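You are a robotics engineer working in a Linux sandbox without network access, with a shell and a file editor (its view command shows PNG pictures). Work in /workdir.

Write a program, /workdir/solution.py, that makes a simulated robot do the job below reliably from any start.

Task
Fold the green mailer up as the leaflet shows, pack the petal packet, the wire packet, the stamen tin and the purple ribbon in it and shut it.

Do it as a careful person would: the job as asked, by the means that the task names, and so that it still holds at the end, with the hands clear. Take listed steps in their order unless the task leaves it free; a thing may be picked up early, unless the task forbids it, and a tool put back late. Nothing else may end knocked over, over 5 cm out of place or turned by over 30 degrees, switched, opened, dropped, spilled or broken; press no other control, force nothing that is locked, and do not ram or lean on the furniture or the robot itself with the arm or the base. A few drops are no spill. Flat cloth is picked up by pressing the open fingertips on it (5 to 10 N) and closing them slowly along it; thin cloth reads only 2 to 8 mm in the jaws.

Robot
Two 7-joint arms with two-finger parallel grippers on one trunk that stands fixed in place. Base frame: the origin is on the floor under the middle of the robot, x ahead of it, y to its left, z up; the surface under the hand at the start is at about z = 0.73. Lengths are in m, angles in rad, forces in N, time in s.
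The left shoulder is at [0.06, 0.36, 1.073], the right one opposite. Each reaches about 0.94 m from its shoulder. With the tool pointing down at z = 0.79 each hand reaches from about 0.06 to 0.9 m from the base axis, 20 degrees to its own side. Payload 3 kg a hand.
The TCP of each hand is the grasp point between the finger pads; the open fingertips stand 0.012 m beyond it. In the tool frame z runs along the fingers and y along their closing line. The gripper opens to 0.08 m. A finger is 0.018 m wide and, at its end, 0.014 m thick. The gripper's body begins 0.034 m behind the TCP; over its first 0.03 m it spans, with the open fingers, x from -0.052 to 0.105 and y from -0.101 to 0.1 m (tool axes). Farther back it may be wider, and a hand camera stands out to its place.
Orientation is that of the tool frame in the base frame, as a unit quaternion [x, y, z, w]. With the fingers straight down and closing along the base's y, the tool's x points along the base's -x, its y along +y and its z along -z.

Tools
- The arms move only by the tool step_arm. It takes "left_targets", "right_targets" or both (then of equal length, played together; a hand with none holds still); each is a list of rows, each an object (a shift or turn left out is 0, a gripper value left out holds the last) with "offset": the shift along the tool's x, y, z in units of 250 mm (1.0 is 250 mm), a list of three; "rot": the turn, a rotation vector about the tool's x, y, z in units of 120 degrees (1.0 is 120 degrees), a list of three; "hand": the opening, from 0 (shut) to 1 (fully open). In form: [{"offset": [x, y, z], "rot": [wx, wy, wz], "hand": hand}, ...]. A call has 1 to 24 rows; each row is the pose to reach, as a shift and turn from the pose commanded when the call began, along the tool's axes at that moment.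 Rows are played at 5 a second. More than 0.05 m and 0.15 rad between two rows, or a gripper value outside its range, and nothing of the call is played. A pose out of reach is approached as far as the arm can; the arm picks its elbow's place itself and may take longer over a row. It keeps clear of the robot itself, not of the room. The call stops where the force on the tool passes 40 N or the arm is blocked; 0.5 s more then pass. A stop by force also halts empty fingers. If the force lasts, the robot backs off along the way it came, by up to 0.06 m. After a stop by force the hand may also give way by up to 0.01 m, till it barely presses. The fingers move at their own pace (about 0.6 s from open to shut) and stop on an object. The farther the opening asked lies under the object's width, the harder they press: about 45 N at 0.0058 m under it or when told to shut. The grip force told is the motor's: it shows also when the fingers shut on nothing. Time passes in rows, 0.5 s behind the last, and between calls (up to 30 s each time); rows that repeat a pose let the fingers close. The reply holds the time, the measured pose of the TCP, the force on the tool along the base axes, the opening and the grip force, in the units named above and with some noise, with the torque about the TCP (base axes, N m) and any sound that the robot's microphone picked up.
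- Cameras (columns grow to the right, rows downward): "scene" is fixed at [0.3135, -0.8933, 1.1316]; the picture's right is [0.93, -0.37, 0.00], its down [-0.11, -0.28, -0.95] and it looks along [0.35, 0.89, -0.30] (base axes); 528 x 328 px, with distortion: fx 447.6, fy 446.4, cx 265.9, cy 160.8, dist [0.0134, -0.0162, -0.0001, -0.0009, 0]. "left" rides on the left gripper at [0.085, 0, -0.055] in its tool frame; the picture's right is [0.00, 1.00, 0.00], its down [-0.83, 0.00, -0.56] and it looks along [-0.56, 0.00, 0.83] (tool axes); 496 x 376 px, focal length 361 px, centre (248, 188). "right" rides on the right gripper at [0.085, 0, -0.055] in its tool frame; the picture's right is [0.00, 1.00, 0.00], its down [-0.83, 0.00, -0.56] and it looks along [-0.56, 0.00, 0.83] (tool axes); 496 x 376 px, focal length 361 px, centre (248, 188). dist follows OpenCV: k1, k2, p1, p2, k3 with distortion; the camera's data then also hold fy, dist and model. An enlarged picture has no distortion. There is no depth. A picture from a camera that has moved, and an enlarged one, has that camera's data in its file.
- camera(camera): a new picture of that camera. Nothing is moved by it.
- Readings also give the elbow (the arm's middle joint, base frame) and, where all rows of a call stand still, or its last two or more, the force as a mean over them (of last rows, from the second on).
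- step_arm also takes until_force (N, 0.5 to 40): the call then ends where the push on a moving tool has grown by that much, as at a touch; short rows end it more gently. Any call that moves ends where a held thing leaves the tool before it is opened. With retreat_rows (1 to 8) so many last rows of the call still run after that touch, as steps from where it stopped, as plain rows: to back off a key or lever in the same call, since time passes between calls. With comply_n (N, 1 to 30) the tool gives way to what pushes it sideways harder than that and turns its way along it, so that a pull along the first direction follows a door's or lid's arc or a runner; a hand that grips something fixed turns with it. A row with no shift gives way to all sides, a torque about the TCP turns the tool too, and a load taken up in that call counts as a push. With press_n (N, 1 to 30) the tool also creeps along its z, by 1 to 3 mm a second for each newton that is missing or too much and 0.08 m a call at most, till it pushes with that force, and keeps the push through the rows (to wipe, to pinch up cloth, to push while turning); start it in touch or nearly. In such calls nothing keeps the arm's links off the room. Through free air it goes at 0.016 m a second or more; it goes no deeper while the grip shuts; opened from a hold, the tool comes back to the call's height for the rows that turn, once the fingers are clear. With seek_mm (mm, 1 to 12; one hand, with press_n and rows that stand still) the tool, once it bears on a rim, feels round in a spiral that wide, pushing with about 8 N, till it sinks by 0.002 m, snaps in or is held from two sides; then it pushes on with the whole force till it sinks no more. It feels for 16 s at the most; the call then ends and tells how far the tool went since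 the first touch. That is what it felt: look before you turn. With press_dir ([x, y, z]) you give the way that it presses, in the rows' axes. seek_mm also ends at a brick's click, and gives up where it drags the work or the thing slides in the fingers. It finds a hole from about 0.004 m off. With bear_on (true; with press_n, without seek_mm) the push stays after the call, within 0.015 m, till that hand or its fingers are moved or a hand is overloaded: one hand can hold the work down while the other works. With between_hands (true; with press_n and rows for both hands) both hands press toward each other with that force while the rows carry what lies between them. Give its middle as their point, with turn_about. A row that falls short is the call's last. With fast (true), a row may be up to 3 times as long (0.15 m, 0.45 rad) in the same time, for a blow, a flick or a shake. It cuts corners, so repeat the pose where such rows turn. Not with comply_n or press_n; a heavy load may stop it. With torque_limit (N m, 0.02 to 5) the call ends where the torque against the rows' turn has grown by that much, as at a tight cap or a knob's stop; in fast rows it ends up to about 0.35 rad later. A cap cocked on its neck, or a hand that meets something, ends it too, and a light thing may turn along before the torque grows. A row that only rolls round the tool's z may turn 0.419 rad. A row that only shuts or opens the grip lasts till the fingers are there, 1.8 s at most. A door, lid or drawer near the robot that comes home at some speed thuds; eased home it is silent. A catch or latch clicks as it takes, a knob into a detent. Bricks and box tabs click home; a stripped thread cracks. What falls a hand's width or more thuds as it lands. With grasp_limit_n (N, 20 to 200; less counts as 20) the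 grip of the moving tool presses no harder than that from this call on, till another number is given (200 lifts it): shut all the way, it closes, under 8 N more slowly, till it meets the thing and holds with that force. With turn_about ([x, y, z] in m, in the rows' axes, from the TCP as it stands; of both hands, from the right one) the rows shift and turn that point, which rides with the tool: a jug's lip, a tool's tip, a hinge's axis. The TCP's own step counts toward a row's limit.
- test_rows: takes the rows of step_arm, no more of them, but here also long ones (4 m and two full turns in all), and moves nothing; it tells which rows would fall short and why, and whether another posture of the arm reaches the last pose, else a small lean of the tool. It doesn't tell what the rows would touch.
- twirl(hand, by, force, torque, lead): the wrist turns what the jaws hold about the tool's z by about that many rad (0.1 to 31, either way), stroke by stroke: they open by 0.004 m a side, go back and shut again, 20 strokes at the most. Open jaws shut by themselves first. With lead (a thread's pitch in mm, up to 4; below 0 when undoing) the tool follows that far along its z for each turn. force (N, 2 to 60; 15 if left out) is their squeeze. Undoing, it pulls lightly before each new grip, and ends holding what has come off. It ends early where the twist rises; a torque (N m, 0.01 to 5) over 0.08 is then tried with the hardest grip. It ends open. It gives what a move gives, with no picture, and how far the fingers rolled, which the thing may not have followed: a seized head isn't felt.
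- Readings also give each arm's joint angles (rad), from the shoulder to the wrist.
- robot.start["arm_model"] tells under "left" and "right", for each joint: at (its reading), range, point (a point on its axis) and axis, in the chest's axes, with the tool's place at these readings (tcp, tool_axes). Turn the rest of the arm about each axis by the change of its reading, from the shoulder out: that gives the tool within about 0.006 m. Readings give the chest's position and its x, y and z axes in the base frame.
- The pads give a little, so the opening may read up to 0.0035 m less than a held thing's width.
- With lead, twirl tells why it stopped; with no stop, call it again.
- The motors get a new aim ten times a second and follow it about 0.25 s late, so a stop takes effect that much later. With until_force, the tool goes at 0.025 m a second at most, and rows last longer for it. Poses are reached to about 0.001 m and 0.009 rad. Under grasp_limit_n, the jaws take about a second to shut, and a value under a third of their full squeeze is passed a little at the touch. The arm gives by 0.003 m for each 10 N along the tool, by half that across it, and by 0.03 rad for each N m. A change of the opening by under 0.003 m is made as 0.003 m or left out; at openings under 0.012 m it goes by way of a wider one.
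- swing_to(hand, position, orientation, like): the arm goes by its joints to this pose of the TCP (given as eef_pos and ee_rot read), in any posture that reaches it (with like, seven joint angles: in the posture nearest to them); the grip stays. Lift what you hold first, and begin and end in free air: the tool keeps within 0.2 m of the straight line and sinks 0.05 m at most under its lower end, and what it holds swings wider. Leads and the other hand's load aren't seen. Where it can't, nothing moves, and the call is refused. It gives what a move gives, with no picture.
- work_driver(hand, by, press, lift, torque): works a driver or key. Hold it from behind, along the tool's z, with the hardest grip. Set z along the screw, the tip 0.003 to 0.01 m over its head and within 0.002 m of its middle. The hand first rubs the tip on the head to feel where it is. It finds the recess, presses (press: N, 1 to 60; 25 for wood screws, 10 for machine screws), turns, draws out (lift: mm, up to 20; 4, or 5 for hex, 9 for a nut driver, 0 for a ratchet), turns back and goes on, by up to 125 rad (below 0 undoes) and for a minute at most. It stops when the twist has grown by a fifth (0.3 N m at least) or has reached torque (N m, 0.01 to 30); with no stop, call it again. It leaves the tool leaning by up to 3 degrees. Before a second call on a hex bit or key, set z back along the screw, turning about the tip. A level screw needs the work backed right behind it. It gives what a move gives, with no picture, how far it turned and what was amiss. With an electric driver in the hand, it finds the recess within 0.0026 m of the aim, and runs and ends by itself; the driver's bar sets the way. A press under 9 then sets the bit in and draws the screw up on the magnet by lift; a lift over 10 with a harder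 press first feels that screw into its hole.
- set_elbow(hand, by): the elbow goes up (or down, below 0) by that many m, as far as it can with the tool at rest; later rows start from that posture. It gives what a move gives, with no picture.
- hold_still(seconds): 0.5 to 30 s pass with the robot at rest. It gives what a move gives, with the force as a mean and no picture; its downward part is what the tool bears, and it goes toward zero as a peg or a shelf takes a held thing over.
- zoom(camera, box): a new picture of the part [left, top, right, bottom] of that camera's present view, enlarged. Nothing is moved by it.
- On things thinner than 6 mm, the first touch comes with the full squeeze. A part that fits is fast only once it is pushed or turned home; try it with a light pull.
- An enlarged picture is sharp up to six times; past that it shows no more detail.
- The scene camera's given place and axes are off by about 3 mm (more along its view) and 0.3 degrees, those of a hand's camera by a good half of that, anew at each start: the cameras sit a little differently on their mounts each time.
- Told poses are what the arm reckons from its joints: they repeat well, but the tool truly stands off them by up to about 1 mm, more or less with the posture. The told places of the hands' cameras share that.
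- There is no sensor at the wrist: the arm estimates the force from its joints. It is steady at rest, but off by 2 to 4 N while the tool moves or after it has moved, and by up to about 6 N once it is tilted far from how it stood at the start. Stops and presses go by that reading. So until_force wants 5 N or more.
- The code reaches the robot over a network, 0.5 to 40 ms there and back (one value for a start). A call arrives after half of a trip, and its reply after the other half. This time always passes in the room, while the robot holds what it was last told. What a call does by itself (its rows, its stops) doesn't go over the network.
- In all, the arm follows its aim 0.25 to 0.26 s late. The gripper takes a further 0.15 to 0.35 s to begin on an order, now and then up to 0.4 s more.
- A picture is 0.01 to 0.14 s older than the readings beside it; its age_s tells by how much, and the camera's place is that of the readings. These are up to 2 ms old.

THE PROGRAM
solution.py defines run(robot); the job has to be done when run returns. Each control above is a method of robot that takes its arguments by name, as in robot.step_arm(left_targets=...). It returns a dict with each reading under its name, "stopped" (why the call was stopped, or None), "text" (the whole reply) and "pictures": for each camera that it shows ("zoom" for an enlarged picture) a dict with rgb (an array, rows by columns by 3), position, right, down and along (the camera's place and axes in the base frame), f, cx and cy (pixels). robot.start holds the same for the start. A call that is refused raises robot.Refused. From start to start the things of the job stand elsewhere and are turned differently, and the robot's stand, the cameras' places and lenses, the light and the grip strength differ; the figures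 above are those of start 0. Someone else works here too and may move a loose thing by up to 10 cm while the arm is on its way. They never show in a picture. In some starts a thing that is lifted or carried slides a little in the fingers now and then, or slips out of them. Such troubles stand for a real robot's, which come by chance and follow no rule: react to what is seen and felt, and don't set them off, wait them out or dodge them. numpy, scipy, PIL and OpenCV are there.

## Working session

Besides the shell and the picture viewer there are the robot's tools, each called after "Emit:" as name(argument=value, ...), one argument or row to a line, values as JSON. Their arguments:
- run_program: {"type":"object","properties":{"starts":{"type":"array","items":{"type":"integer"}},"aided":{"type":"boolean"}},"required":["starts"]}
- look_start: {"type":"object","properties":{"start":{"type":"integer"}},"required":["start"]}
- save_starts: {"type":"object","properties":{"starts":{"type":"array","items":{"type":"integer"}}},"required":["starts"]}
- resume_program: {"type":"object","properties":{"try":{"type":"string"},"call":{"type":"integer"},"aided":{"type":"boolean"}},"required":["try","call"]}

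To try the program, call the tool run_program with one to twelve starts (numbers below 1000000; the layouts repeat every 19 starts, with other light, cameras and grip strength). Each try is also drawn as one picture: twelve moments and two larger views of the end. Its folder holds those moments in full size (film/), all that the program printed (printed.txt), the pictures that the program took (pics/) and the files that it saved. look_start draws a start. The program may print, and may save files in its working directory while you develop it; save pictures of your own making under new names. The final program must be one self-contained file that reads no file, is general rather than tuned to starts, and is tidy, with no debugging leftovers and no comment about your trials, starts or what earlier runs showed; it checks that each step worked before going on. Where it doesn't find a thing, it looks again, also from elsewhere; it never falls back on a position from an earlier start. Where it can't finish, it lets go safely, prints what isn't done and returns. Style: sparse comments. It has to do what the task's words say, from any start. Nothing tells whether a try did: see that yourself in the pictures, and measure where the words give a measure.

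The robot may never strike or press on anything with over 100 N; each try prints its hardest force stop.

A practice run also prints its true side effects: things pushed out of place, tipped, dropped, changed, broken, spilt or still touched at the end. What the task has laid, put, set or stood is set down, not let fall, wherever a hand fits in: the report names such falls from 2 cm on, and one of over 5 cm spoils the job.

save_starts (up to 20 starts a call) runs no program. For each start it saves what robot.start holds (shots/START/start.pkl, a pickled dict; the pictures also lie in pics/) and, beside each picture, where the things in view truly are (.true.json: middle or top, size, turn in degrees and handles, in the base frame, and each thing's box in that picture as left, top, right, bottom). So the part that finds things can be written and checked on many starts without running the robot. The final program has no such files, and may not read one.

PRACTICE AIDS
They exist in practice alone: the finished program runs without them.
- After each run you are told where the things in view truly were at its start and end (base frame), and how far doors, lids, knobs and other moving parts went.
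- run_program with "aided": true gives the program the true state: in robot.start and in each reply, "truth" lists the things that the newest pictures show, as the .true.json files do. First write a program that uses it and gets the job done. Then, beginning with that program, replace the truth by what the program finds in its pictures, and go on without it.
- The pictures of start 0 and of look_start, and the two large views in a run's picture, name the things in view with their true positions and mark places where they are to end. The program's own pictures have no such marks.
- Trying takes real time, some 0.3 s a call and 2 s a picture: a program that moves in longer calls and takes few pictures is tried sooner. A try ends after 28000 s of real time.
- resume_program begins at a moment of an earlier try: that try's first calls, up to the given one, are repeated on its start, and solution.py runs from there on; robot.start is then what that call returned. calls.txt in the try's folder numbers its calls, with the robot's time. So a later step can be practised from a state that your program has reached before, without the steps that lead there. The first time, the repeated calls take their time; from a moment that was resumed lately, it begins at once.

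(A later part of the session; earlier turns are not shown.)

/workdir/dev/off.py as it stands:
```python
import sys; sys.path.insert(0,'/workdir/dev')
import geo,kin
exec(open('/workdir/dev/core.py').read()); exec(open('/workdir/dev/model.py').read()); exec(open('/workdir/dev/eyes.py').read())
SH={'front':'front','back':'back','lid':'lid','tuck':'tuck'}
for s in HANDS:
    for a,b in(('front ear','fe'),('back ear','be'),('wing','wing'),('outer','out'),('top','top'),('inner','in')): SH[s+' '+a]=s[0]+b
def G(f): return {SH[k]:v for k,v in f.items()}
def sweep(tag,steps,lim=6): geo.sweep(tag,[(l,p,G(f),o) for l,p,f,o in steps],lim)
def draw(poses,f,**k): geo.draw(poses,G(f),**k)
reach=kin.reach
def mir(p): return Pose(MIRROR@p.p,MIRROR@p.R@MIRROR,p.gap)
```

```bash
cd /workdir; tail -62 runs/068_start11/log.txt | cut -c1-180
```

```text
[133]   overfold_back t=265 L[1,-3,19] off(-2.3,0.3,-0.3) back=98 lid=1 lbe=-40
[134]   let_up t=266 L[0,-2,0] off(-2.0,0.6,-0.1) 
[134] == overfold_back t=266 L[0,-2,0] off(-2.0,0.6,-0.1) 
    q l[0.9,0.2,-0.3,2.0,0.4,0.9,-1.2]e(0.2,-0.3,0.4|0.24) r[-0.3,0.0,-0.0,2.2,0.3,1.1,-2.1]e(0.4,-0.4,-0.3|0.12)
[137] == snap t=270 off(0.0,0.0,0.0) rbe=-40
[138]   grip_front t=273 L[1,-2,0] off(-0.0,-0.3,-0.2) 
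[139]   grip_front t=275 L[2,-1,3]w2.9/28N off(0.6,1.4,0.4) front=85 back=94
[140]   shift_box t=279 L[0,-1,4]w2.9/28N off(0.6,1.2,-0.1) back=92
[141]   shift t=280 L[1,-3,2]e(0.5,-0.2,1.5|0.1)w2.9/27N off(0.3,1.2,0.0) front=88
[141] == shift t=280 L[1,-3,2]e(0.5,-0.2,1.5|0.1)w2.9/27N off(0.3,1.2,0.0) 
    q r[-0.3,-0.0,-0.0,2.2,0.3,1.1,-2.0]e(0.2,0.2,-0.3|0.12)
[144] == snap1 t=281 L[1,-3,2]e(0.5,0.0,1.5|0.1)w2.9/28N off(0.5,1.2,-0.1) 
[145]   fold_back_ear t=284 L[-1,-1,6]w2.9/28N R[5,-7,3]w0.0/21N off(-0.0,1.9,-0.0) back=90
[147]   fold_back_ear t=291 L[1,0,4]w2.9/27N R[2,-3,-1] off(1.2,1.9,0.4) back=92 rbe=152
[148]   fold_back_ear t=295 L[2,-1,3]w2.9/28N R[3,-3,-2] off(1.3,1.8,0.3) back=88
[149]   fold_back_ear t=298 L[1,-1,3]w2.9/28N R[2,-2,-3] off(0.2,1.4,-0.0) rbe=87
[149] == fold_back_ear t=298 L[1,-1,3]w2.9/28N R[2,-2,-3] off(0.2,1.4,-0.0) 
    q r[0.2,-0.0,-0.5,2.2,0.3,1.1,-2.0]e(0.4,-0.5,-0.2|0.20)
[152] == snap1 t=301 L[0,0,4]w2.9/28N off(0.3,1.2,0.1) 
[153]   fold_front_ear t=305 L[1,-3,4]w2.9/28N R[0,-1,-1] off(0.4,1.4,-0.1) 
[154]   fold_front_ear t=308 L[1,-2,2]w2.9/28N R[1,-2,-3] off(0.1,1.4,-0.0) rfe=147
[156]   fold_front_ear t=317 L[0,-1,3]w2.9/28N R[1,-1,-3] off(0.2,1.3,-0.0) rfe=86
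[156] == fold_front_ear t=317 L[0,-1,3]w2.9/28N R[1,-1,-3] off(0.2,1.3,-0.0) 
    q r[0.2,-0.0,-0.5,2.2,0.3,1.1,-2.0]e(0.0,0.3,0.2|0.24)
[159] == snap1 t=321 L[-1,-2,4]w2.9/27N off(0.3,1.2,0.1) 
[160]   raise_side t=324 L[-1,-3,4]w2.9/28N R[1,-1,0]w0.0/21N off(0.2,1.4,-0.0) 
[161]   raise_side t=326 L[1,-2,-1]w2.9/27N R[1,-2,-1]w0.0/21N off(0.7,3.6,-0.2) tilt11 front=82 lo=2 lt=3 li=3
[162]   raise_side t=327 L[1,-2,-1]w2.9/27N R[1,-2,-2]w0.0/21N off(1.3,4.6,-0.0) tilt11 
[163]   raise_side t=329 L[1,0,1]w2.9/28N R[1,-4,-3]w0.0/20N off(0.7,1.9,0.4) front=88 lo=1 lt=1 ro=24 rt=10 ri=9
[164]   raise_side t=332 L[1,-1,5]w2.9/28N R[0,-2,-1]w0.0/21N off(1.0,2.1,0.5) rfe=89 ro=83 rt=7 ri=6
[164] == side1 t=332 L[1,-1,5]w2.9/28N R[0,-2,-1]w0.0/21N off(1.0,2.1,0.5) 
[165]   lock_side t=337 L[2,-4,4]w2.9/28N R[0,3,1] off(0.2,1.2,-0.0) rbe=89 ro=89 rt=98 ri=52
    > 166 right hand out of reach, approached as far as the arm can: row 1 (row 1: the arm would meet the other arm; short by 0.009 m and 0.0 rad)
[166]   seat_tabs t=338 L[0,-3,5]w2.9/27N R[0,1,-1]e(0.6,-9.1,1.2|0.4) off(0.2,0.5,-0.2) 
[167]   seat_tabs t=339 L[0,-4,5]w2.9/28N R[1,2,-2]e(0.2,-8.1,1.5|0.3) off(-0.3,0.2,-0.3) ri=62
[168]   seat_tabs t=340 L[3,-10,2]w2.9/28N R[-3,11,3]w24.1/5N off(-0.7,-2.8,-0.2) 
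[169]   seat_tabs t=342 L[4,-15,1]w2.9/27N R[-5,16,7]w20.4/13N off(-0.6,-4.9,-0.3) ri=63
[170]   seat_tabs t=343 L[5,-16,1]w2.9/28N R[-4,17,6]w19.8/21N off(-0.6,-5.5,-0.3) rt=95 ri=66
[171]   seat_tabs t=344 L[5,-17,1]w2.9/28N R[-4,17,6]w19.8/20N off(-0.6,-5.5,-0.3) 
[172]   press t=345 L[5,-16,1]w2.9/28N R[-2,17,20]w19.6/20N off(-0.6,-5.5,-0.3) 
[173]   seat_tabs t=346 L[5,-18,0]w2.9/27N R[-3,19,19]w19.6/20N off(-0.6,-5.6,-0.3) rt=94 ri=68
[174]   seat_tabs t=348 L[7,-19,-1]w2.9/28N R[-3,19,21]w19.5/20N off(-0.7,-5.6,-0.3) 
[175]   seat_tabs t=349 L[4,-16,1]w2.9/28N R[-2,18,18]w19.4/19N off(-0.7,-5.8,-0.4) ri=70
[176]   seat_tabs t=350 L[5,-17,1]w2.9/28N R[-3,18,20]w19.2/19N off(-0.7,-5.8,-0.4) rt=92
[177]   seat_tabs t=351 L[4,-12,1]w2.9/28N R[-4,6,5]w16.3/10N off(-0.5,-3.4,-0.3) rt=82 ri=85
[178]   press t=352 L[1,-9,4]w2.9/28N R[0,7,15]w16.4/11N off(-0.5,-3.3,-0.3) 
[179]   press t=353 L[4,-13,1]w2.9/28N R[3,6,16]w16.4/11N off(-0.5,-3.3,-0.3) 
[180]   press t=354 L[3,-11,2]w2.9/27N R[3,6,16]w16.6/12N off(-0.5,-3.3,-0.3) 
[181]   seat_tabs t=355 L[5,-13,0]w2.9/28N R[4,8,17]w16.6/12N off(-0.5,-3.3,-0.3) 
[182]   seat_tabs t=357 L[3,-12,2]w2.9/28N R[4,10,16]w16.8/12N off(-0.5,-3.3,-0.3) 
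[183]   seat_tabs t=358 L[3,-11,2]w2.9/28N R[4,12,16]w16.8/12N off(-0.6,-3.5,-0.3) ri=87
[184]   seat_tabs t=359 L[2,-12,2]w2.9/28N R[2,14,16]w16.8/12N off(-0.9,-4.2,-0.6) rt=80
[185]   seat_tabs t=360 L[1,-7,2]w2.9/27N R[1,4,-2]e(0.2,-4.0,0.8|5.1)w14.7/6N off(-0.3,-2.3,-0.4) rt=74 ri=98
[186]   press t=361 L[2,-8,1]w2.9/27N R[2,4,6]w14.6/5N off(-0.6,-2.4,-0.3) 
[187]   press t=362 L[2,-7,2]w2.9/27N R[4,5,8]w14.8/7N off(-0.6,-2.4,-0.3) 
[188]   press t=363 L[2,-7,2]w2.9/28N R[3,6,9]w15.0/7N off(-0.6,-2.4,-0.3) 
[189]   press t=364 L[2,-8,1]w2.9/27N R[4,4,10]w15.1/8N off(-0.6,-2.4,-0.3) 
[190]   seat_tabs t=365 L[2,-8,2]w2.9/27N R[2,7,11]w15.0/7N off(-0.8,-2.5,-0.4) 
[191]   seat_tabs t=366 L[4,-10,0]w2.9/28N R[-1,9,9]w15.0/7N off(-1.2,-2.8,-0.5) 
[192]   seat_tabs t=368 L[2,-9,1]w2.9/28N R[-1,11,6]w15.0/6N off(-1.6,-3.7,-0.8) 
[193]   seat_tabs t=369 L[2,-11,0]w2.9/28N R[0,12,6]w15.0/7N off(-1.7,-4.2,-0.8) 
[193] SETBACK the tabs did not click t=369 L[2,-11,0]w2.9/28N R[0,12,6]w15.0/7N off(-1.7,-4.2,-0.8) 
```

```bash
cd /workdir; ls runs/068_start6; tail -12 runs/068_start6/calls.txt | cut -c1-300; grep -h "out of reach" runs/*/log.txt runs/*/printed.txt 2>/dev/null | cut -c1-260 | sort | uniq | shuf -n 14 --random-source=dev/job.py
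```

```text
calls.txt
film
film.png
log.txt
pics
printed.txt
snap01.pkl
snap02.pkl
snap03.pkl
snap04.pkl
snap05.pkl
snap06.pkl
snap07.pkl
snap08.pkl
snap09.pkl
snap10.pkl
snap11.pkl
snap12.pkl
snap13.pkl
solution.py
178 333.0 s camera
179 333.0 s camera
180 336.4 s step_arm
181 337.7 s step_arm
182 340.2 s step_arm
183 344.8 s step_arm
184 345.6 s step_arm
185 350.2 s step_arm
186 352.7 s step_arm
187 352.7 s camera
188 352.7 s camera
189 352.8 s camera
['left hand out of reach, approached as far as the arm can: row 1', 'stops so far: 1, the hardest at 40 N']
    > 4 left hand out of reach, approached as far as the arm can: row 1
    > 93 left hand out of reach, approached as far as the arm can: row 13 (row 13: the arm would meet the other arm; short by 0.005 m and 0.0 rad)
    > 7 left hand out of reach, approached as far as the arm can: row 4 (row 4: the arm would meet the other arm; short by 0.01 m and 0.0 rad)
    > 184 left hand out of reach, approached as far as the arm can: row 1 (row 1: joint 5, 6 at its end (1 is at the shoulder); short by 0.004 m and 0.052 rad)
    > 166 right hand out of reach, approached as far as the arm can: row 1 (row 1: the arm would meet the other arm; short by 0.009 m and 0.0 rad)
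    > 114 right hand out of reach, approached as far as the arm can: row 7 (row 7: the arm would meet the other arm; short by 0.005 m and 0.017 rad)
    > 40 left hand out of reach, approached as far as the arm can: row 1 (row 1: the arm would meet the robot's body; short by 0.019 m and 0.0 rad)
    > 71 right hand out of reach, approached as far as the arm can: row 11 (row 11: the arm is stretched; short by 0.029 m and 0.105 rad)
    > 31 left hand out of reach, approached as far as the arm can: row 10 (row 10: the arm would meet the other arm; short by 0.009 m and 0.0 rad)
    > 2 left hand out of reach, approached as far as the arm can: row 1
    > 68 left hand out of reach, approached as far as the arm can: row 6 (row 6: joint 3, 5 at its end (1 is at the shoulder); short by 0.04 m and 0.087 rad)
    > 3 left hand out of reach, approached as far as the arm can: row 6 (row 6: joint 3, 5 at its end (1 is at the shoulder); short by 0.039 m and 0.087 rad)
    > 59 left hand out of reach, approached as far as the arm can: row 14 (row 14: the arm would meet the other arm; short by 0.008 m and 0.0 rad)
```

```bash
cd /workdir; cat dev/kin.py dev/dry.py; sed -n 1,99p dev/geo.py
```

```text
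import pickle,json,numpy as np
from geo import *
AM=pickle.load(open('/workdir/shots/0/start.pkl','rb'))['arm_model']; CH=np.array([0,0,1.073])
POSES=json.load(open('/workdir/dev/poses.json'))
def rod(a,t):
    K=np.array([[0,-a[2],a[1]],[a[2],0,-a[0]],[-a[1],a[0],0]]); return np.eye(3)+np.sin(t)*K+(1-np.cos(t))*K@K
def fk(h,q):
    m=AM[h]; R=np.eye(3); t=CH.copy(); P=[];Ax=[]
    for a,p,q0,qi in zip(np.array(m['axis']),np.array(m['point']),m['at'],q):
        a=a/np.linalg.norm(a); P.append(R@p+t); Ax.append(R@a); Ri=rod(a,qi-q0); t=t+R@(p-Ri@p); R=R@Ri
    return R@m['tcp']+t,R@np.array(m['tool_axes']).T,np.array(P),np.array(Ax)
def twist(R,h):
    z=-R[:,2]; ax=np.cross([0,0,1.],z); n=np.linalg.norm(ax); tv=ax/n*np.arctan2(n,z[2]) if n>1e-9 else ax*0
    Y=Rot.from_rotvec(-tv).as_matrix()@R@DOWN; y=np.degrees(np.arctan2(Y[1,0],Y[0,0])); c=-80 if h=='left' else 70
    return tv,(y-c+180)%360-180+c
def ik(h,p,R,q=None):
    lo,hi=np.array(AM[h]['range']).T
    if q is None:
        s=-1 if h=='left' else 1; az=np.arctan2(p[1]+.36*s,p[0]-.06); q=np.array([s*az,.5,0,2.,0,.7,-s*(twist(R,h)[1]*D-az)]); q=np.clip(q,lo,hi)
    for i in range(60):
        t,Rt,P,Ax=fk(h,q); e=np.r_[p-t,.3*Rot.from_matrix(R@Rt.T).as_rotvec()]
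        J=np.vstack([np.cross(Ax,t-P).T,.3*Ax.T]); Ji=J.T@np.linalg.inv(J@J.T+2e-4*np.eye(6))
        g=np.array([0,0,-.1*q[2],0,-.02*q[4],0,0])+np.maximum(lo+.3-q,0)*.3+np.minimum(hi-.3-q,0)*.3
        dq=Ji@e+(np.eye(7)-Ji@J)@g*(i<50); q=np.clip(q+dq*min(1,.3/np.abs(dq).max()),lo,hi)
    return q,np.linalg.norm(e)*1e3,min((q-lo).min(),(hi-q).min())
def caps(h,q):
    t,R,P,Ax=fk(h,q); seg=lambda a,b,r:[(a+(b-a)*s,r) for s in np.linspace(0,1,6)]
    f=P[4]-Ax[4]*.384*np.sign(Ax[4]@(P[4]-P[3]))
    return seg(P[1],P[3],.065)+seg(f,P[4],.06)+seg(P[4],P[6]+0,.055)+seg(t-R[:,2]*.15,t-R[:,2]*.25,.048)
def world(pose,lay):
    x,y,h=lay; M=Rz(h); return np.array([x,y,.73])+M@pose[0]*1e-3,M@pose[1]
def reach(tag,pairs,lays=None):
    """pairs: list of (left pose|None, right pose|None)"""
    out=[]
    for i,lay in (enumerate(POSES) if lays is None else lays.items()):
        err={'left':0,'right':0}; mg={'left':9,'right':9}; gap=999; low=999
        for pr in pairs:
            C=[]
            for h,ps in zip(('left','right'),pr):
                if ps is None: continue
                q,e,m=ik(h,*world(ps,lay)); err[h]=max(err[h],e); mg[h]=min(mg[h],m); C.append(caps(h,q))
                low=min(low,min(c[2]-r-.73 for c,r in C[-1])*1e3)
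            if len(C)==2: gap=min(gap,min(np.linalg.norm(a-b)-r-s for a,r in C[0] for b,s in C[1])*1e3)
        f=''.join(' %s%s'%(h[0].upper(),'!%d'%err[h] if err[h]>2 else '~%.2f'%mg[h]) for h in err if err[h]>2 or mg[h]<.15)
        if gap<30: f+=' gap%d'%gap
        if low<35: f+=' low%d'%low
        if f: out.append('%s:%s'%(i,f))
    print(tag,'reach:',' |'.join(out) or 'ok')
# dry run of Job strokes: records poses in the mailer frame
exec(open('/workdir/dev/off.py').read())
def say(*a): pass
def zoom_on(*a): pass
exec(open('/workdir/dev/job.py').read())
class Dry(Arms):
    def __init__(s):
        s.aim={'left':Pose(vec(-100,300,250),DOWN,80),'right':Pose(vec(-50,-200,250),DOWN,80)}; s.log=[]; s.sounds=Always(); s.reply={'left_finger_force':0,'right_finger_force':0}
    def pose(s,h): return s.aim[h]._replace(gap=max(3,s.aim[h].gap))
    def force(s,h): return vec(0,0,0)
    def wait(s,t): pass
    def move(s,ways,step=45.,**k):
        plan={h:s.rows(h,w,max(step,20)) for h,w in ways.items()}; n=max(map(len,plan.values()))
        for i in range(n):
            for h,r in plan.items(): s.aim[h]=r[min(i,len(r)-1)]
            s.log.append((dict(s.aim),list(plan)))
class Always(list):
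    def __contains__(s,x): return True
def dry():
    j=Job.__new__(Job); j.arms=Dry(); j.box=Mailer((0,0,0),0); j.side='right'; j.press=lambda *a,**k:None; return j
def rec(j,f,*a,**k):
    j.arms.log=[]; f(*a,**k); return j.arms.log
def extent(log):
    best=(-999,)
    for aim,moving in log:
        for h in moving:
            geo.MIRRORED[0]=False
            for k,X in geo.cloud(aim[h]).items():
                X=X[X[:,2]<270]
                if len(X):
                    e=X[:,0]-.5*X[:,2]; i=e.argmax()
                    if e[i]>best[0]: best=(round(e[i]),k,X[i].round().tolist())
    return best
def pairs(log,n=3):
    out=[(a['left'] if 'left' in m else None,a['right'] if 'right' in m else None) for a,m in log]; return out[::n]+out[-1:]
import numpy as np, cv2
from scipy.spatial.transform import Rotation as Rot
D=np.pi/180
def mirror(P): return [(u,-v) for u,v in P]
def flip(P): return [(-u,v) for u,v in P]
EAR=[(59.5,92.5),(112,92.5),(111,119),(96.5,145),(64,145),(59.5,140)]
WING=[(117.5,84.5),(217.5,84.5),(200.5,133.5),(164,133.5),(143,121),(127,108),(119,95)]
PAN={'base':(None,None,None,[(-56.5,-95.5),(56.5,-95.5),(56.5,95.5),(-56.5,95.5)]),
 'front':('base',(-56.5,0),(-1,0),[(-114.5,-93),(-56.5,-93),(-56.5,93),(-114.5,93)]),
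 'back':('base',(56.5,0),(1,0),[(114.5,-93),(56.5,-93),(56.5,93),(114.5,93)]),
 'lid':('back',(114.5,0),(1,0),[(114.5,-85),(224,-85),(224,85),(114.5,85)]),
 'tuck':('lid',(224,0),(1,0),[(224,-80),(254,-80),(270,-74),(276,-58),(276,58),(270,74),(254,80),(224,80)])}
for s,n in((1,'l'),(-1,'r')):
    m=(lambda P:P) if s>0 else mirror
    PAN[n+'fe']=('front',(0,92.5*s),(0,s),m(flip(EAR))); PAN[n+'be']=('back',(0,92.5*s),(0,s),m(EAR))
    PAN[n+'wing']=('lid',(0,84.5*s),(0,s),m(WING))
    PAN[n+'out']=('base',(0,96*s),(0,s),m([(-58,96),(58,96),(58,154),(-58,154)]))
    PAN[n+'top']=(n+'out',(0,154*s),(0,s),m([(-54,154),(54,154),(54,160.5),(-54,160.5)]))
    PAN[n+'in']=(n+'top',(0,160.5*s),(0,s),m([(-54,160.5),(54,160.5),(50.5,217),(40,220),(-40,220),(-50.5,217)]))
def frames(ang):
    T={}
    for n,(par,h,d,P) in PAN.items():
        if par is None: T[n]=(np.eye(3),np.array([0,0,1.5])); continue
        R0,t0=T[par]; ax=np.cross([*d,0],[0,0,1.]); R=Rot.from_rotvec(ax*ang.get(n,0)*D).as_matrix(); h=np.array([*h,0.])
        T[n]=(R0@R,t0+R0@(h-R@h))
    return T
def polyd(Q,P):
    P=np.array(P,float); d=np.full(len(Q),1e9); ins=np.zeros(len(Q),bool)
    for a,b in zip(P,np.roll(P,-1,0)):
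        e=b-a; t=np.clip((Q-a)@e/(e@e),0,1); d=np.minimum(d,np.hypot(*(Q-a-t[:,None]*e).T))
        if e[1]: ins^=((a[1]>Q[:,1])!=(b[1]>Q[:,1]))&(Q[:,0]<a[0]+(Q[:,1]-a[1])*e[0]/e[1])
    return np.where(ins,-d,d)
def loft(secs,st=3):
    out=[]
    for (z0,*a),(z1,*b) in zip(secs,secs[1:]):
        for t in np.linspace(0,1,int(abs(z1-z0)/st)+2):
            x0,x1,y0,y1=np.array(a)*(1-t)+np.array(b)*t; z=z0+(z1-z0)*t
            xs=np.linspace(x0,x1,int((x1-x0)/st)+2); ys=np.linspace(y0,y1,int((y1-y0)/st)+2)
            X,Y=np.meshgrid(xs,ys); m=np.ones(X.shape,bool)
            if 0<t<1: m[1:-1,1:-1]=False
            out.append(np.c_[X[m],Y[m],np.full(m.sum(),z)])
    return np.vstack(out)
def cyl(a,b,r,st=6):
    a,b=np.array(a,float),np.array(b,float); d=b-a; L=np.linalg.norm(d); d/=L
    x=np.cross(d,[.3,.5,.8]); x/=np.linalg.norm(x); y=np.cross(d,x); t=np.linspace(0,2*np.pi,int(6.28*r/st)+4)
    return np.vstack([a+d*s+r*(np.cos(t)[:,None]*x+np.sin(t)[:,None]*y) for s in np.linspace(0,L,int(L/st)+2)])
FIXED={'body':loft([(-34,-19,19,-98,98),(-42,-22,22,-101,101),(-105,-29,29,-96,96)],4),'box':loft([(-45,-52,-29,-22,22),(-81,-52,-29,-22,22)]),
 'cam':np.vstack([loft([(-50,92,100,-13,13),(-65,75,110,-13,13),(-82,86,94,-13,13)]),cyl((28,0,-93),(80,0,-73),6,3)]),'wrist':cyl((0,0,-105),(0,0,-270),50),'bulge':loft([(-107,-24,24,-92,-40),(-160,-24,24,-88,-40)],4)}
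_h={}
def hand(w):
    w=round(w)
    if w not in _h:
        t=loft([(12,-6,6,0,13),(8,-9,9,0,13),(-5,-9,9,0,13)],2); f=loft([(-5.5,-9,9,6,15),(-22,-10.5,10.5,11,24.5),(-34,-10.5,10.5,11,24.5)],2)
        o=np.array([0,w/2,0]); m=np.array([1,-1,1])
        _h[w]=dict(FIXED,**{'tip+':t+o,'tip-':(t+o)*m,'fl+':f+o,'fl-':(f+o)*m})
    return _h[w]
MIRRORED=[False]
def cloud(pose):
    p,R,w=pose; return {k:(v*(1,-1,1) if MIRRORED[0] or R[0,1]>.5 and p[1]>0 else v)@R.T+p for k,v in hand(w).items()}
def clear(pose,ang,other=None,lim=6):
    T=frames(ang); out={}; C=cloud(pose)
    for k,X in C.items():
        out[k,'table']=X[:,2].min()
        for n,(R,t) in T.items():
            Q=(X-t)@R; m=np.abs(Q[:,2])<lim+1.5
            if not m.any(): continue
            a=polyd(Q[m,:2],PAN[n][3]); b=np.abs(Q[m,2])-1.5
            out[k,n]=np.where((a>0)&(b>0),np.hypot(a,b),np.maximum(a,b)).min()
    if other is not None:
        from scipy.spatial import cKDTree
        O=cloud(other); tr=cKDTree(np.vstack(list(O.values())))
        for k,X in C.items(): out[k,'other']=tr.query(X[::2],distance_upper_bound=40)[0].min()-12
    return {k:round(float(v),1) for k,v in out.items() if v<lim}
def sweep(tag,steps,lim=6):
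    """steps: (label,pose,ang,other)"""
    W={}
    for lab,pose,ang,other in steps:
        for k,v in clear(pose,ang,other,lim).items():
            w=W.setdefault(k,[v,lab,lab,lab]); w[3]=lab
            if v<w[0]: w[0],w[1]=v,lab
    print(tag+':','; '.join('%s/%s %.1f@%s[%s..%s]'%(*k,*w) for k,w in W.items()))
def draw(poses,ang,fn='/tmp/d.png',views=((0,0),(90,0),(0,90),(-40,25)),S=1.1):
    ims=[]
    for az,el in views:
        V=Rot.from_euler('zy',[-az,-el],degrees=True).as_matrix(); im=np.full((480,520,3),255,'u1')
        pr=lambda X:np.c_[260-(X@V.T)[:,1]*S,(360 if el<80 else 260)-(X@V.T)[:,2]*S].astype('i4')
        for n,(R,t) in frames(ang).items():
            cv2.polylines(im,[pr(np.c_[np.array(PAN[n][3],float),np.zeros(len(PAN[n][3]))]@R.T+t)],True,(0,140,0),2)
        for pose,c in zip(poses,((200,80,0),(0,60,200))):
            for k,X in cloud(pose).items(): cv2.polylines(im,[cv2.convexHull(pr(X))],True,c,1)
        ims.append(im)
    cv2.imwrite(fn,np.vstack([np.hstack(ims[:2]),np.hstack(ims[2:])]) if len(ims)==4 else np.hstack(ims))
def Rx(a): return Rot.from_euler('x',a*D).as_matrix()
def Ry(a): return Rot.from_euler('y',a*D).as_matrix()
def Rz(a): return Rot.from_euler('z',a*D).as_matrix()
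DOWN=np.diag([-1.,1,-1]); A=lambda *a: np.array(a,float)
def cs(a): return np.cos(a*D),np.sin(a*D)
def ori(yaw,lu=0,lv=0): return Ry(lu)@Rx(-lv)@Rz(yaw)@DOWN
def at(p,R,e=(0,0,12),w=0): return (A(*p)-R@A(*e),R,w)
```

```bash
cd /workdir; cat dev/off.py; cat dev/sheet dev/last; ls runs/*/snap01.pkl | wc -l; python3 - <<'E'
import pickle,glob
for r in sorted(glob.glob('runs/06[3-9]*')+glob.glob('runs/07*')):
    s=[pickle.load(open(f,'rb')) for f in sorted(glob.glob(r+'/snap*.pkl'))]
    print(r,' '.join(x['tag'][0] for x in s))
E
```

```text
import sys; sys.path.insert(0,'/workdir/dev')
import geo,kin
exec(open('/workdir/dev/core.py').read()); exec(open('/workdir/dev/model.py').read()); exec(open('/workdir/dev/eyes.py').read())
SH={'front':'front','back':'back','lid':'lid','tuck':'tuck'}
for s in HANDS:
    for a,b in(('front ear','fe'),('back ear','be'),('wing','wing'),('outer','out'),('top','top'),('inner','in')): SH[s+' '+a]=s[0]+b
def G(f): return {SH[k]:v for k,v in f.items()}
def sweep(tag,steps,lim=6): geo.sweep(tag,[(l,p,G(f),o) for l,p,f,o in steps],lim)
def draw(poses,f,**k): geo.draw(poses,G(f),**k)
reach=kin.reach
def mir(p): return Pose(MIRROR@p.p,MIRROR@p.R@MIRROR,p.gap)
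#!/usr/bin/env python3
# sheet [run] [glob] [cols] [width] [first] [last]
import sys,glob,cv2,numpy as np,os
a=sys.argv[1:]+['']*6
run=sorted(glob.glob('/workdir/runs/%s*'%a[0].strip('.')))[-1]
fs=sorted(glob.glob(run+'/pics/*%s.png'%(a[1] or 'zoom')))
fs=[f for f in fs if int(a[4] or 0)<=int(os.path.basename(f).split('_')[0])<=int(a[5] or 9999)]
n=int(a[2] or 3); w=int(a[3] or 480); ims=[]
for f in fs:
    i=cv2.imread(f); h=int(w*i.shape[0]/i.shape[1]); i=cv2.resize(i,(w,h),interpolation=cv2.INTER_AREA)
    cv2.putText(i,os.path.basename(f)[:-4],(4,14),0,.5,(0,255,255),1); ims.append(i)
H=max(i.shape[0] for i in ims); ims=[np.pad(i,((0,H-i.shape[0]),(0,0),(0,0))) for i in ims]
while len(ims)%n: ims.append(0*ims[0])
cv2.imwrite('/tmp/s.png',np.vstack([np.hstack(ims[i:i+n]) for i in range(0,len(ims),n)])); print(run,len(fs))
#!/usr/bin/env python3
# last n cols width gamma  -> /tmp/s.png from newest run
import glob,cv2,numpy as np,sys
a=sys.argv[1:]+['']*6
n=int(a[0] or 6); c=int(a[1] or 3); w=int(a[2] or 496); g=float(a[3] or 1)
run=sorted(glob.glob('/workdir/runs/%s*'%a[4]))[-1]
fs=sorted(glob.glob(run+'/pics/*.png'),key=lambda f:int(f.split('/')[-1].split('_')[0]))[-n:]
ims=[]
for f in fs:
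    i=cv2.imread(f); i=cv2.resize(i,(w,w*3//4),interpolation=cv2.INTER_AREA); i=((i/255.)**g*255).astype(np.uint8); cv2.putText(i,f.split('/')[-1],(4,14),0,.5,(0,255,255),1); ims.append(i)
while len(ims)%c: ims.append(0*ims[0])
cv2.imwrite('/tmp/s.png',np.vstack([np.hstack(ims[i:i+c]) for i in range(0,len(ims),c)]))
24
runs/063_start0 
runs/064_start10 c b b b
runs/064_start3 c b b b b b o o b o o
runs/064_start6 c b b b
runs/065_start6 
runs/066_start10 c b b b
runs/066_start11 c b b
runs/066_start3 c b b b b b o o o
runs/066_start6 c b b b b b b o
runs/067_start3 
runs/068_start10 c b b b b b
runs/068_start11 c b b b b b b b b o o o
runs/068_start3 c b b b b b b
runs/068_start6 c b b b b b b b o o o o b
runs/069_start13 
runs/069_start3 
runs/070_start13 
runs/070_start3 
runs/071_start10 b b b b
runs/071_start11 b b b
runs/071_start13 b b
runs/071_start3 b b b
runs/071_start6 b b b b
runs/071_start8 b b b
```

```bash
cd /workdir; python3 - <<'E'
import json,numpy as np
P=json.load(open('dev/poses.json'))
for i,(x,y,h) in enumerate(P): print(i,round(x*1e3),round(y*1e3),h,'dL',round(1e3*np.hypot(x-.06,y-.36)))
import pickle
print(pickle.load(open('shots/0/start.pkl','rb'))['arm_model']['left']['range'])
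E
grep -n "overfold_front\|out of reach\|SETBACK" runs/068_start10/log.txt | cut -c1-200 | head -20; for s in 10 11 6 8; do echo == $s; grep "pinch_up\|press\|stopped\|snap" runs/071_start$s/log.txt | cut -c1-150 | head -40; done
```

```text
0 522 -161 3.31057 dL 696
1 545 -167 18.43637 dL 717
2 447 -167 -29.82723 dL 654
3 590 -290 -14.68921 dL 838
4 555 -101 -8.38347 dL 676
5 388 -149 -17.3505 dL 605
6 364 -179 9.43248 dL 619
7 493 -231 -19.58199 dL 733
8 517 -173 -14.38963 dL 702
9 544 -238 7.41539 dL 769
10 482 -216 33.66344 dL 714
11 581 -259 -34.95244 dL 809
12 411 -261 -18.51221 dL 713
13 420 -120 -0.37282 dL 600
14 395 -201 15.40132 dL 653
15 496 -225 15.95309 dL 729
16 536 -187 4.00344 dL 726
17 511 -173 -17.71128 dL 698
18 428 -243 25.15468 dL 706
[[-2.86234, 2.86234], [-1.72788, 1.72788], [-2.86234, 2.86234], [0.10472, 3.03687], [-2.86234, 2.86234], [-0.57596, 3.12414], [-3.64774, 2.07694]]
31:[36] SETBACK in pinch a hand was stopped: stopped in row 16 (left hand): the force on the tool passed its limit at 40 N (the reading t=60 L[-1,-1,4] off(7.6,-0.1,-0.4) 
71:[86]   overfold_front t=154 L[1,-2,2] off(-0.1,0.1,0.0) 
77:[92]   overfold_front t=162 L[0,-1,2] R[1,0,20] off(-0.1,0.2,0.1) 
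78:    > 93 left hand out of reach, approached as far as the arm can: row 13 (row 13: the arm would meet the other arm; short by 0.005 m and 0.0 rad)
79:[93]   overfold_front t=166 L[-5,2,0] R[2,1,18] off(0.6,0.5,-0.4) front=101
80:    > 95 left hand out of reach, approached as far as the arm can: row 2 (row 2: the arm would meet the other arm; short by 0.004 m and 0.0 rad)
81:[95]   overfold_front t=172 L[-2,-1,0]e(27.8,16.6,-34.2|0.0) R[3,0,18] off(0.8,0.4,-0.5) front=84
85:[97] SETBACK the left hand fell short t=176 off(15.5,-3.6,-4.5) 
== 10
[4] == snap t=3 off(0.0,0.0,0.0) 
[5]   pinch_up_front t=6 L[0,-1,3] off(0.1,0.0,0.1) 
[6]   press t=7 L[0,0,2] off(0.1,0.0,0.1) 
[7]   press t=8 L[0,-1,1] off(0.1,0.0,0.1) 
[8]   press t=9 L[-1,-2,5] off(0.1,0.0,0.1) 
[9]   press t=10 L[0,-1,7] off(0.1,0.0,0.1) 
[10]   pinch_up_front t=12 L[0,-1,2] off(2.4,-0.2,-0.1) 
[11]   pinch_up_front t=14 L[-2,2,16] off(2.4,-0.2,-0.1) 
[12]   pinch_up_front t=15 L[-1,1,21] off(2.4,-0.2,-0.1) 
[13]   pinch_up_front t=21 L[-3,2,21]w62.3/11N off(2.5,-0.3,-0.1) 
[14]   pinch_up_front t=23 L[-6,-2,19] off(3.7,0.1,-0.1) front=2
[16]   pinch_up_front t=30 L[0,0,2] off(5.6,3.4,-0.5) 
[17]   pinch_up_front t=30 L[0,0,2] off(5.6,3.4,-0.5) 
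[21]   pinch_up_front t=36 L[1,0,1] off(-0.1,0.1,-0.0) 
[22]   press t=37 L[0,-1,1] off(-0.1,0.1,-0.0) 
[23]   press t=38 L[0,-1,2] off(-0.1,0.1,-0.0) 
[24]   press t=39 L[-1,-3,4] off(-0.1,0.1,-0.0) 
[25]   press t=39 L[-1,-3,6] off(-0.1,0.1,-0.0) 
[26]   pinch_up_front t=42 L[0,-2,0] off(2.8,-0.1,-0.3) 
[27]   pinch_up_front t=44 L[-1,0,16] off(2.8,-0.1,-0.3) 
[28]   pinch_up_front t=45 L[-1,0,20] off(2.8,-0.1,-0.3) 
[29]   pinch_up_front t=50 L[-3,1,20]w62.3/12N off(2.6,-0.1,-0.2) 
[30]   pinch_up_front t=52 L[-3,-5,19] off(4.4,0.1,-0.4) front=6
[32]   pinch_up_front t=60 L[0,-1,2] off(6.1,2.7,-0.6) 
[33]   pinch_up_front t=60 L[-1,-1,2] off(6.1,2.7,-0.6) 
[38]   pinch_up_front t=69 L[1,-1,1] off(0.1,-0.0,0.1) 
[39]   press t=70 L[1,-1,0] off(0.1,-0.0,0.1) 
[40]   press t=71 L[1,0,1] off(0.1,-0.0,0.1) 
[41]   press t=72 L[0,-1,4] off(0.1,-0.0,0.1) 
[42]   press t=72 L[0,-1,7] off(0.1,-0.0,0.1) 
[43]   pinch_up_front t=75 L[-1,0,1] off(2.3,-0.1,-0.1) 
[44]   pinch_up_front t=77 L[-2,2,15] off(2.4,-0.2,-0.1) 
[45]   pinch_up_front t=78 L[-1,2,20] off(2.4,-0.2,-0.1) 
[46]   pinch_up_front t=79 L[-1,2,20]w60.3/5N off(3.3,-0.3,-0.1) 
[47]   pinch_up_front t=81 L[-5,-1,22]w55.7/4N off(3.9,-0.1,-0.2) front=42
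[49]   pinch_up_front t=88 L[-1,-1,2] off(6.4,2.6,-0.6) front=21
[50]   pinch_up_front t=89 L[-1,-1,1] off(6.4,2.6,-0.6) 
== 11
[4] == snap t=4 off(0.0,0.0,0.0) 
[5]   pinch_up_front t=7 R[1,2,-1] off(-0.0,-0.1,0.0) 
[6]   press t=8 R[1,2,-1] off(-0.0,-0.1,0.0) 
[7]   press t=9 R[2,1,2] off(-0.0,-0.1,0.0) 
[8]   press t=10 R[2,0,6] off(-0.0,-0.1,0.0) 
[9]   pinch_up_front t=12 R[0,-1,-3] off(2.8,0.2,0.2) 
[10]   pinch_up_front t=14 R[-1,-4,20] off(2.8,0.2,0.2) 
[11]   pinch_up_front t=14 R[-1,-4,19] off(2.8,0.2,0.2) 
[12]   pinch_up_front t=16 R[-4,-3,19]w61.7/10N off(2.3,0.0,0.1) 
[13]   pinch_up_front t=18 R[-3,2,14] off(4.5,-0.4,0.2) front=3
[15]   pinch_up_front t=25 R[0,-1,-2] off(5.0,-1.8,0.4) 
[16]   pinch_up_front t=26 R[0,-1,-2] off(5.0,-1.8,0.4) 
[20]   pinch_up_front t=32 R[3,-2,-2] off(-0.0,0.1,0.0) 
[21]   press t=33 R[4,-2,-3] off(-0.0,0.1,0.0) 
[22]   press t=34 R[4,-1,-1] off(-0.1,0.1,0.0) 
[23]   press t=34 R[4,-2,4] off(-0.1,0.1,0.0) 
[24]   pinch_up_front t=37 R[2,0,0] off(2.1,0.5,0.0) 
[25]   pinch_up_front t=39 R[2,-3,24] off(2.1,0.5,0.0) 
[26]   pinch_up_front t=40 R[2,-3,23] off(2.1,0.5,0.0) 
[27]   pinch_up_front t=41 R[-1,-3,22]w60.5/6N off(3.0,0.8,0.1) front=5
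[28]   pinch_up_front t=43 R[-1,0,22]w56.6/6N off(3.2,0.8,0.1) front=38
[30]   pinch_up_front t=50 R[2,-1,-2] off(2.4,-0.9,0.3) front=17
[31]   pinch_up_front t=50 R[2,0,-2] off(2.4,-0.9,0.3) 
== 6
[5] == snap t=5 off(0.0,0.0,0.0) 
[6]   pinch_up_front t=9 L[1,0,-1] off(-0.1,-0.1,-0.1) 
[7]   press t=10 L[0,0,0] off(-0.1,-0.1,-0.1) 
[8]   press t=10 L[1,0,0] off(-0.1,-0.1,-0.1) 
[9]   press t=11 L[1,0,2] off(-0.1,-0.2,0.0) 
[10]   press t=12 L[1,-1,4]e(0.6,-0.6,2.1|0.4) off(0.0,-0.2,0.0) 
[11]   pinch_up_front t=14 L[0,0,0] off(2.0,-0.8,-0.0) 
[12]   pinch_up_front t=16 L[-2,3,16] off(2.1,-0.8,-0.0) 
[13]   pinch_up_front t=17 L[-2,2,21] off(2.1,-0.8,-0.0) 
[14]   pinch_up_front t=19 L[-2,2,21]w61.8/12N off(2.0,-0.8,-0.0) 
[15]   pinch_up_front t=21 L[-7,-3,20] off(4.6,-0.6,-0.1) front=4
[17]   pinch_up_front t=28 L[-1,1,0] off(6.0,2.3,-0.5) 
[18]   pinch_up_front t=29 L[-1,1,0] off(6.0,2.3,-0.5) 
[23]   pinch_up_front t=37 L[0,-1,0] off(-0.2,-0.0,0.0) 
[24]   press t=38 L[0,0,0] off(-0.2,-0.0,0.0) 
[25]   press t=38 L[0,0,0] off(-0.2,-0.0,0.0) 
[26]   press t=39 L[1,2,9] off(-0.1,0.3,0.0) 
[27]   pinch_up_front t=41 L[-1,0,-1] off(1.5,0.2,-0.1) 
[28]   pinch_up_front t=44 L[-2,3,16] off(1.7,-0.2,-0.2) 
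[29]   pinch_up_front t=44 L[0,3,20] off(1.7,-0.2,-0.2) 
[30]   pinch_up_front t=46 L[-1,2,20]w61.4/9N off(1.7,-0.2,-0.2) 
    > 31 stopped in row 7 (left hand): the force on the tool passed its limit at 40 N (the readings are from after the stop); the commanded pose is no
[31]   pinch_up_front t=48 L[-2,-1,2] off(8.2,0.8,-0.1) front=8
[31] SETBACK in pinch a hand was stopped: stopped in row 7 (left hand): the force on the tool passed its limit at 40 N (the readings t=48 L[-2,-1,2] o
[36]   pinch_up_front t=56 L[-1,-1,0] off(0.2,-0.1,-0.0) 
[37]   press t=56 L[0,-1,0] off(0.2,-0.1,-0.0) 
[38]   press t=57 L[0,-1,0] off(0.2,-0.1,-0.0) 
[39]   press t=58 L[0,-3,2]e(0.9,-0.6,1.7|0.1) off(0.2,0.0,-0.0) 
[40]   press t=58 L[1,-1,6] off(0.2,0.0,-0.0) 
[41]   pinch_up_front t=61 L[0,-1,-1] off(1.2,-0.1,-0.0) 
[42]   pinch_up_front t=63 L[-2,2,17] off(1.1,-0.4,-0.0) 
[43]   pinch_up_front t=64 L[0,1,21] off(1.1,-0.4,-0.0) 
[44]   pinch_up_front t=65 L[-3,2,20]w60.3/8N off(1.1,-0.4,-0.0) 
[45]   pinch_up_front t=67 L[-5,-2,18]w55.9/5N off(1.5,-0.2,0.0) front=44
[47]   pinch_up_front t=74 L[0,1,0] off(3.0,2.0,-0.4) front=22
[48]   pinch_up_front t=75 L[0,1,0] off(3.0,2.0,-0.4) 
== 8
[4] == snap t=4 off(0.0,0.0,0.0) 
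[5]   pinch_up_front t=6 L[1,1,1] off(0.0,0.1,0.0) 
[6]   press t=7 L[0,0,1] off(0.0,0.1,0.0) 
[7]   press t=8 L[1,0,3] off(0.0,0.1,0.0) 
[8]   press t=9 L[1,-1,3] off(0.0,0.1,0.0) 
[9]   press t=9 L[1,-2,8] off(0.0,0.1,0.0) 
[10]   pinch_up_front t=12 L[-2,-1,3] off(1.2,-0.5,0.0) 
[11]   pinch_up_front t=14 L[-5,2,19] off(1.5,-0.4,0.1) 
[12]   pinch_up_front t=15 L[-4,1,23] off(1.5,-0.4,0.1) 
[13]   pinch_up_front t=17 L[-7,3,22]w61.8/12N off(1.5,-0.4,0.1) 
[14]   pinch_up_front t=19 L[-3,-4,19] off(11.6,-1.5,-0.3) 
[16]   pinch_up_front t=26 L[0,0,1] off(11.0,0.8,-0.4) 
[17]   pinch_up_front t=26 L[-1,0,1] off(11.0,0.8,-0.4) 
[21]   pinch_up_front t=32 L[-1,-1,0] off(0.1,-0.1,-0.0) 
[22]   press t=33 L[-1,-1,2] off(0.1,-0.1,-0.0) 
[23]   press t=34 L[-1,-1,3] off(0.1,-0.1,-0.0) 
[24]   press t=34 L[-1,0,5] off(0.1,-0.1,-0.0) 
[25]   pinch_up_front t=36 L[-1,-2,1] off(1.6,-0.0,-0.1) 
[26]   pinch_up_front t=38 L[-5,-1,18] off(1.7,-0.1,-0.1) 
[27]   pinch_up_front t=39 L[-4,-2,19] off(1.7,-0.1,-0.1) 
[28]   pinch_up_front t=41 L[-6,1,19]w61.8/12N off(1.7,-0.1,-0.1) 
[29]   pinch_up_front t=42 L[-2,0,20]w57.3/6N off(2.8,-0.4,-0.0) front=35
[31]   pinch_up_front t=50 L[-1,-1,0] off(0.5,1.2,-0.1) front=16
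[32]   pinch_up_front t=50 L[0,-1,0] off(0.5,1.2,-0.1) 
```

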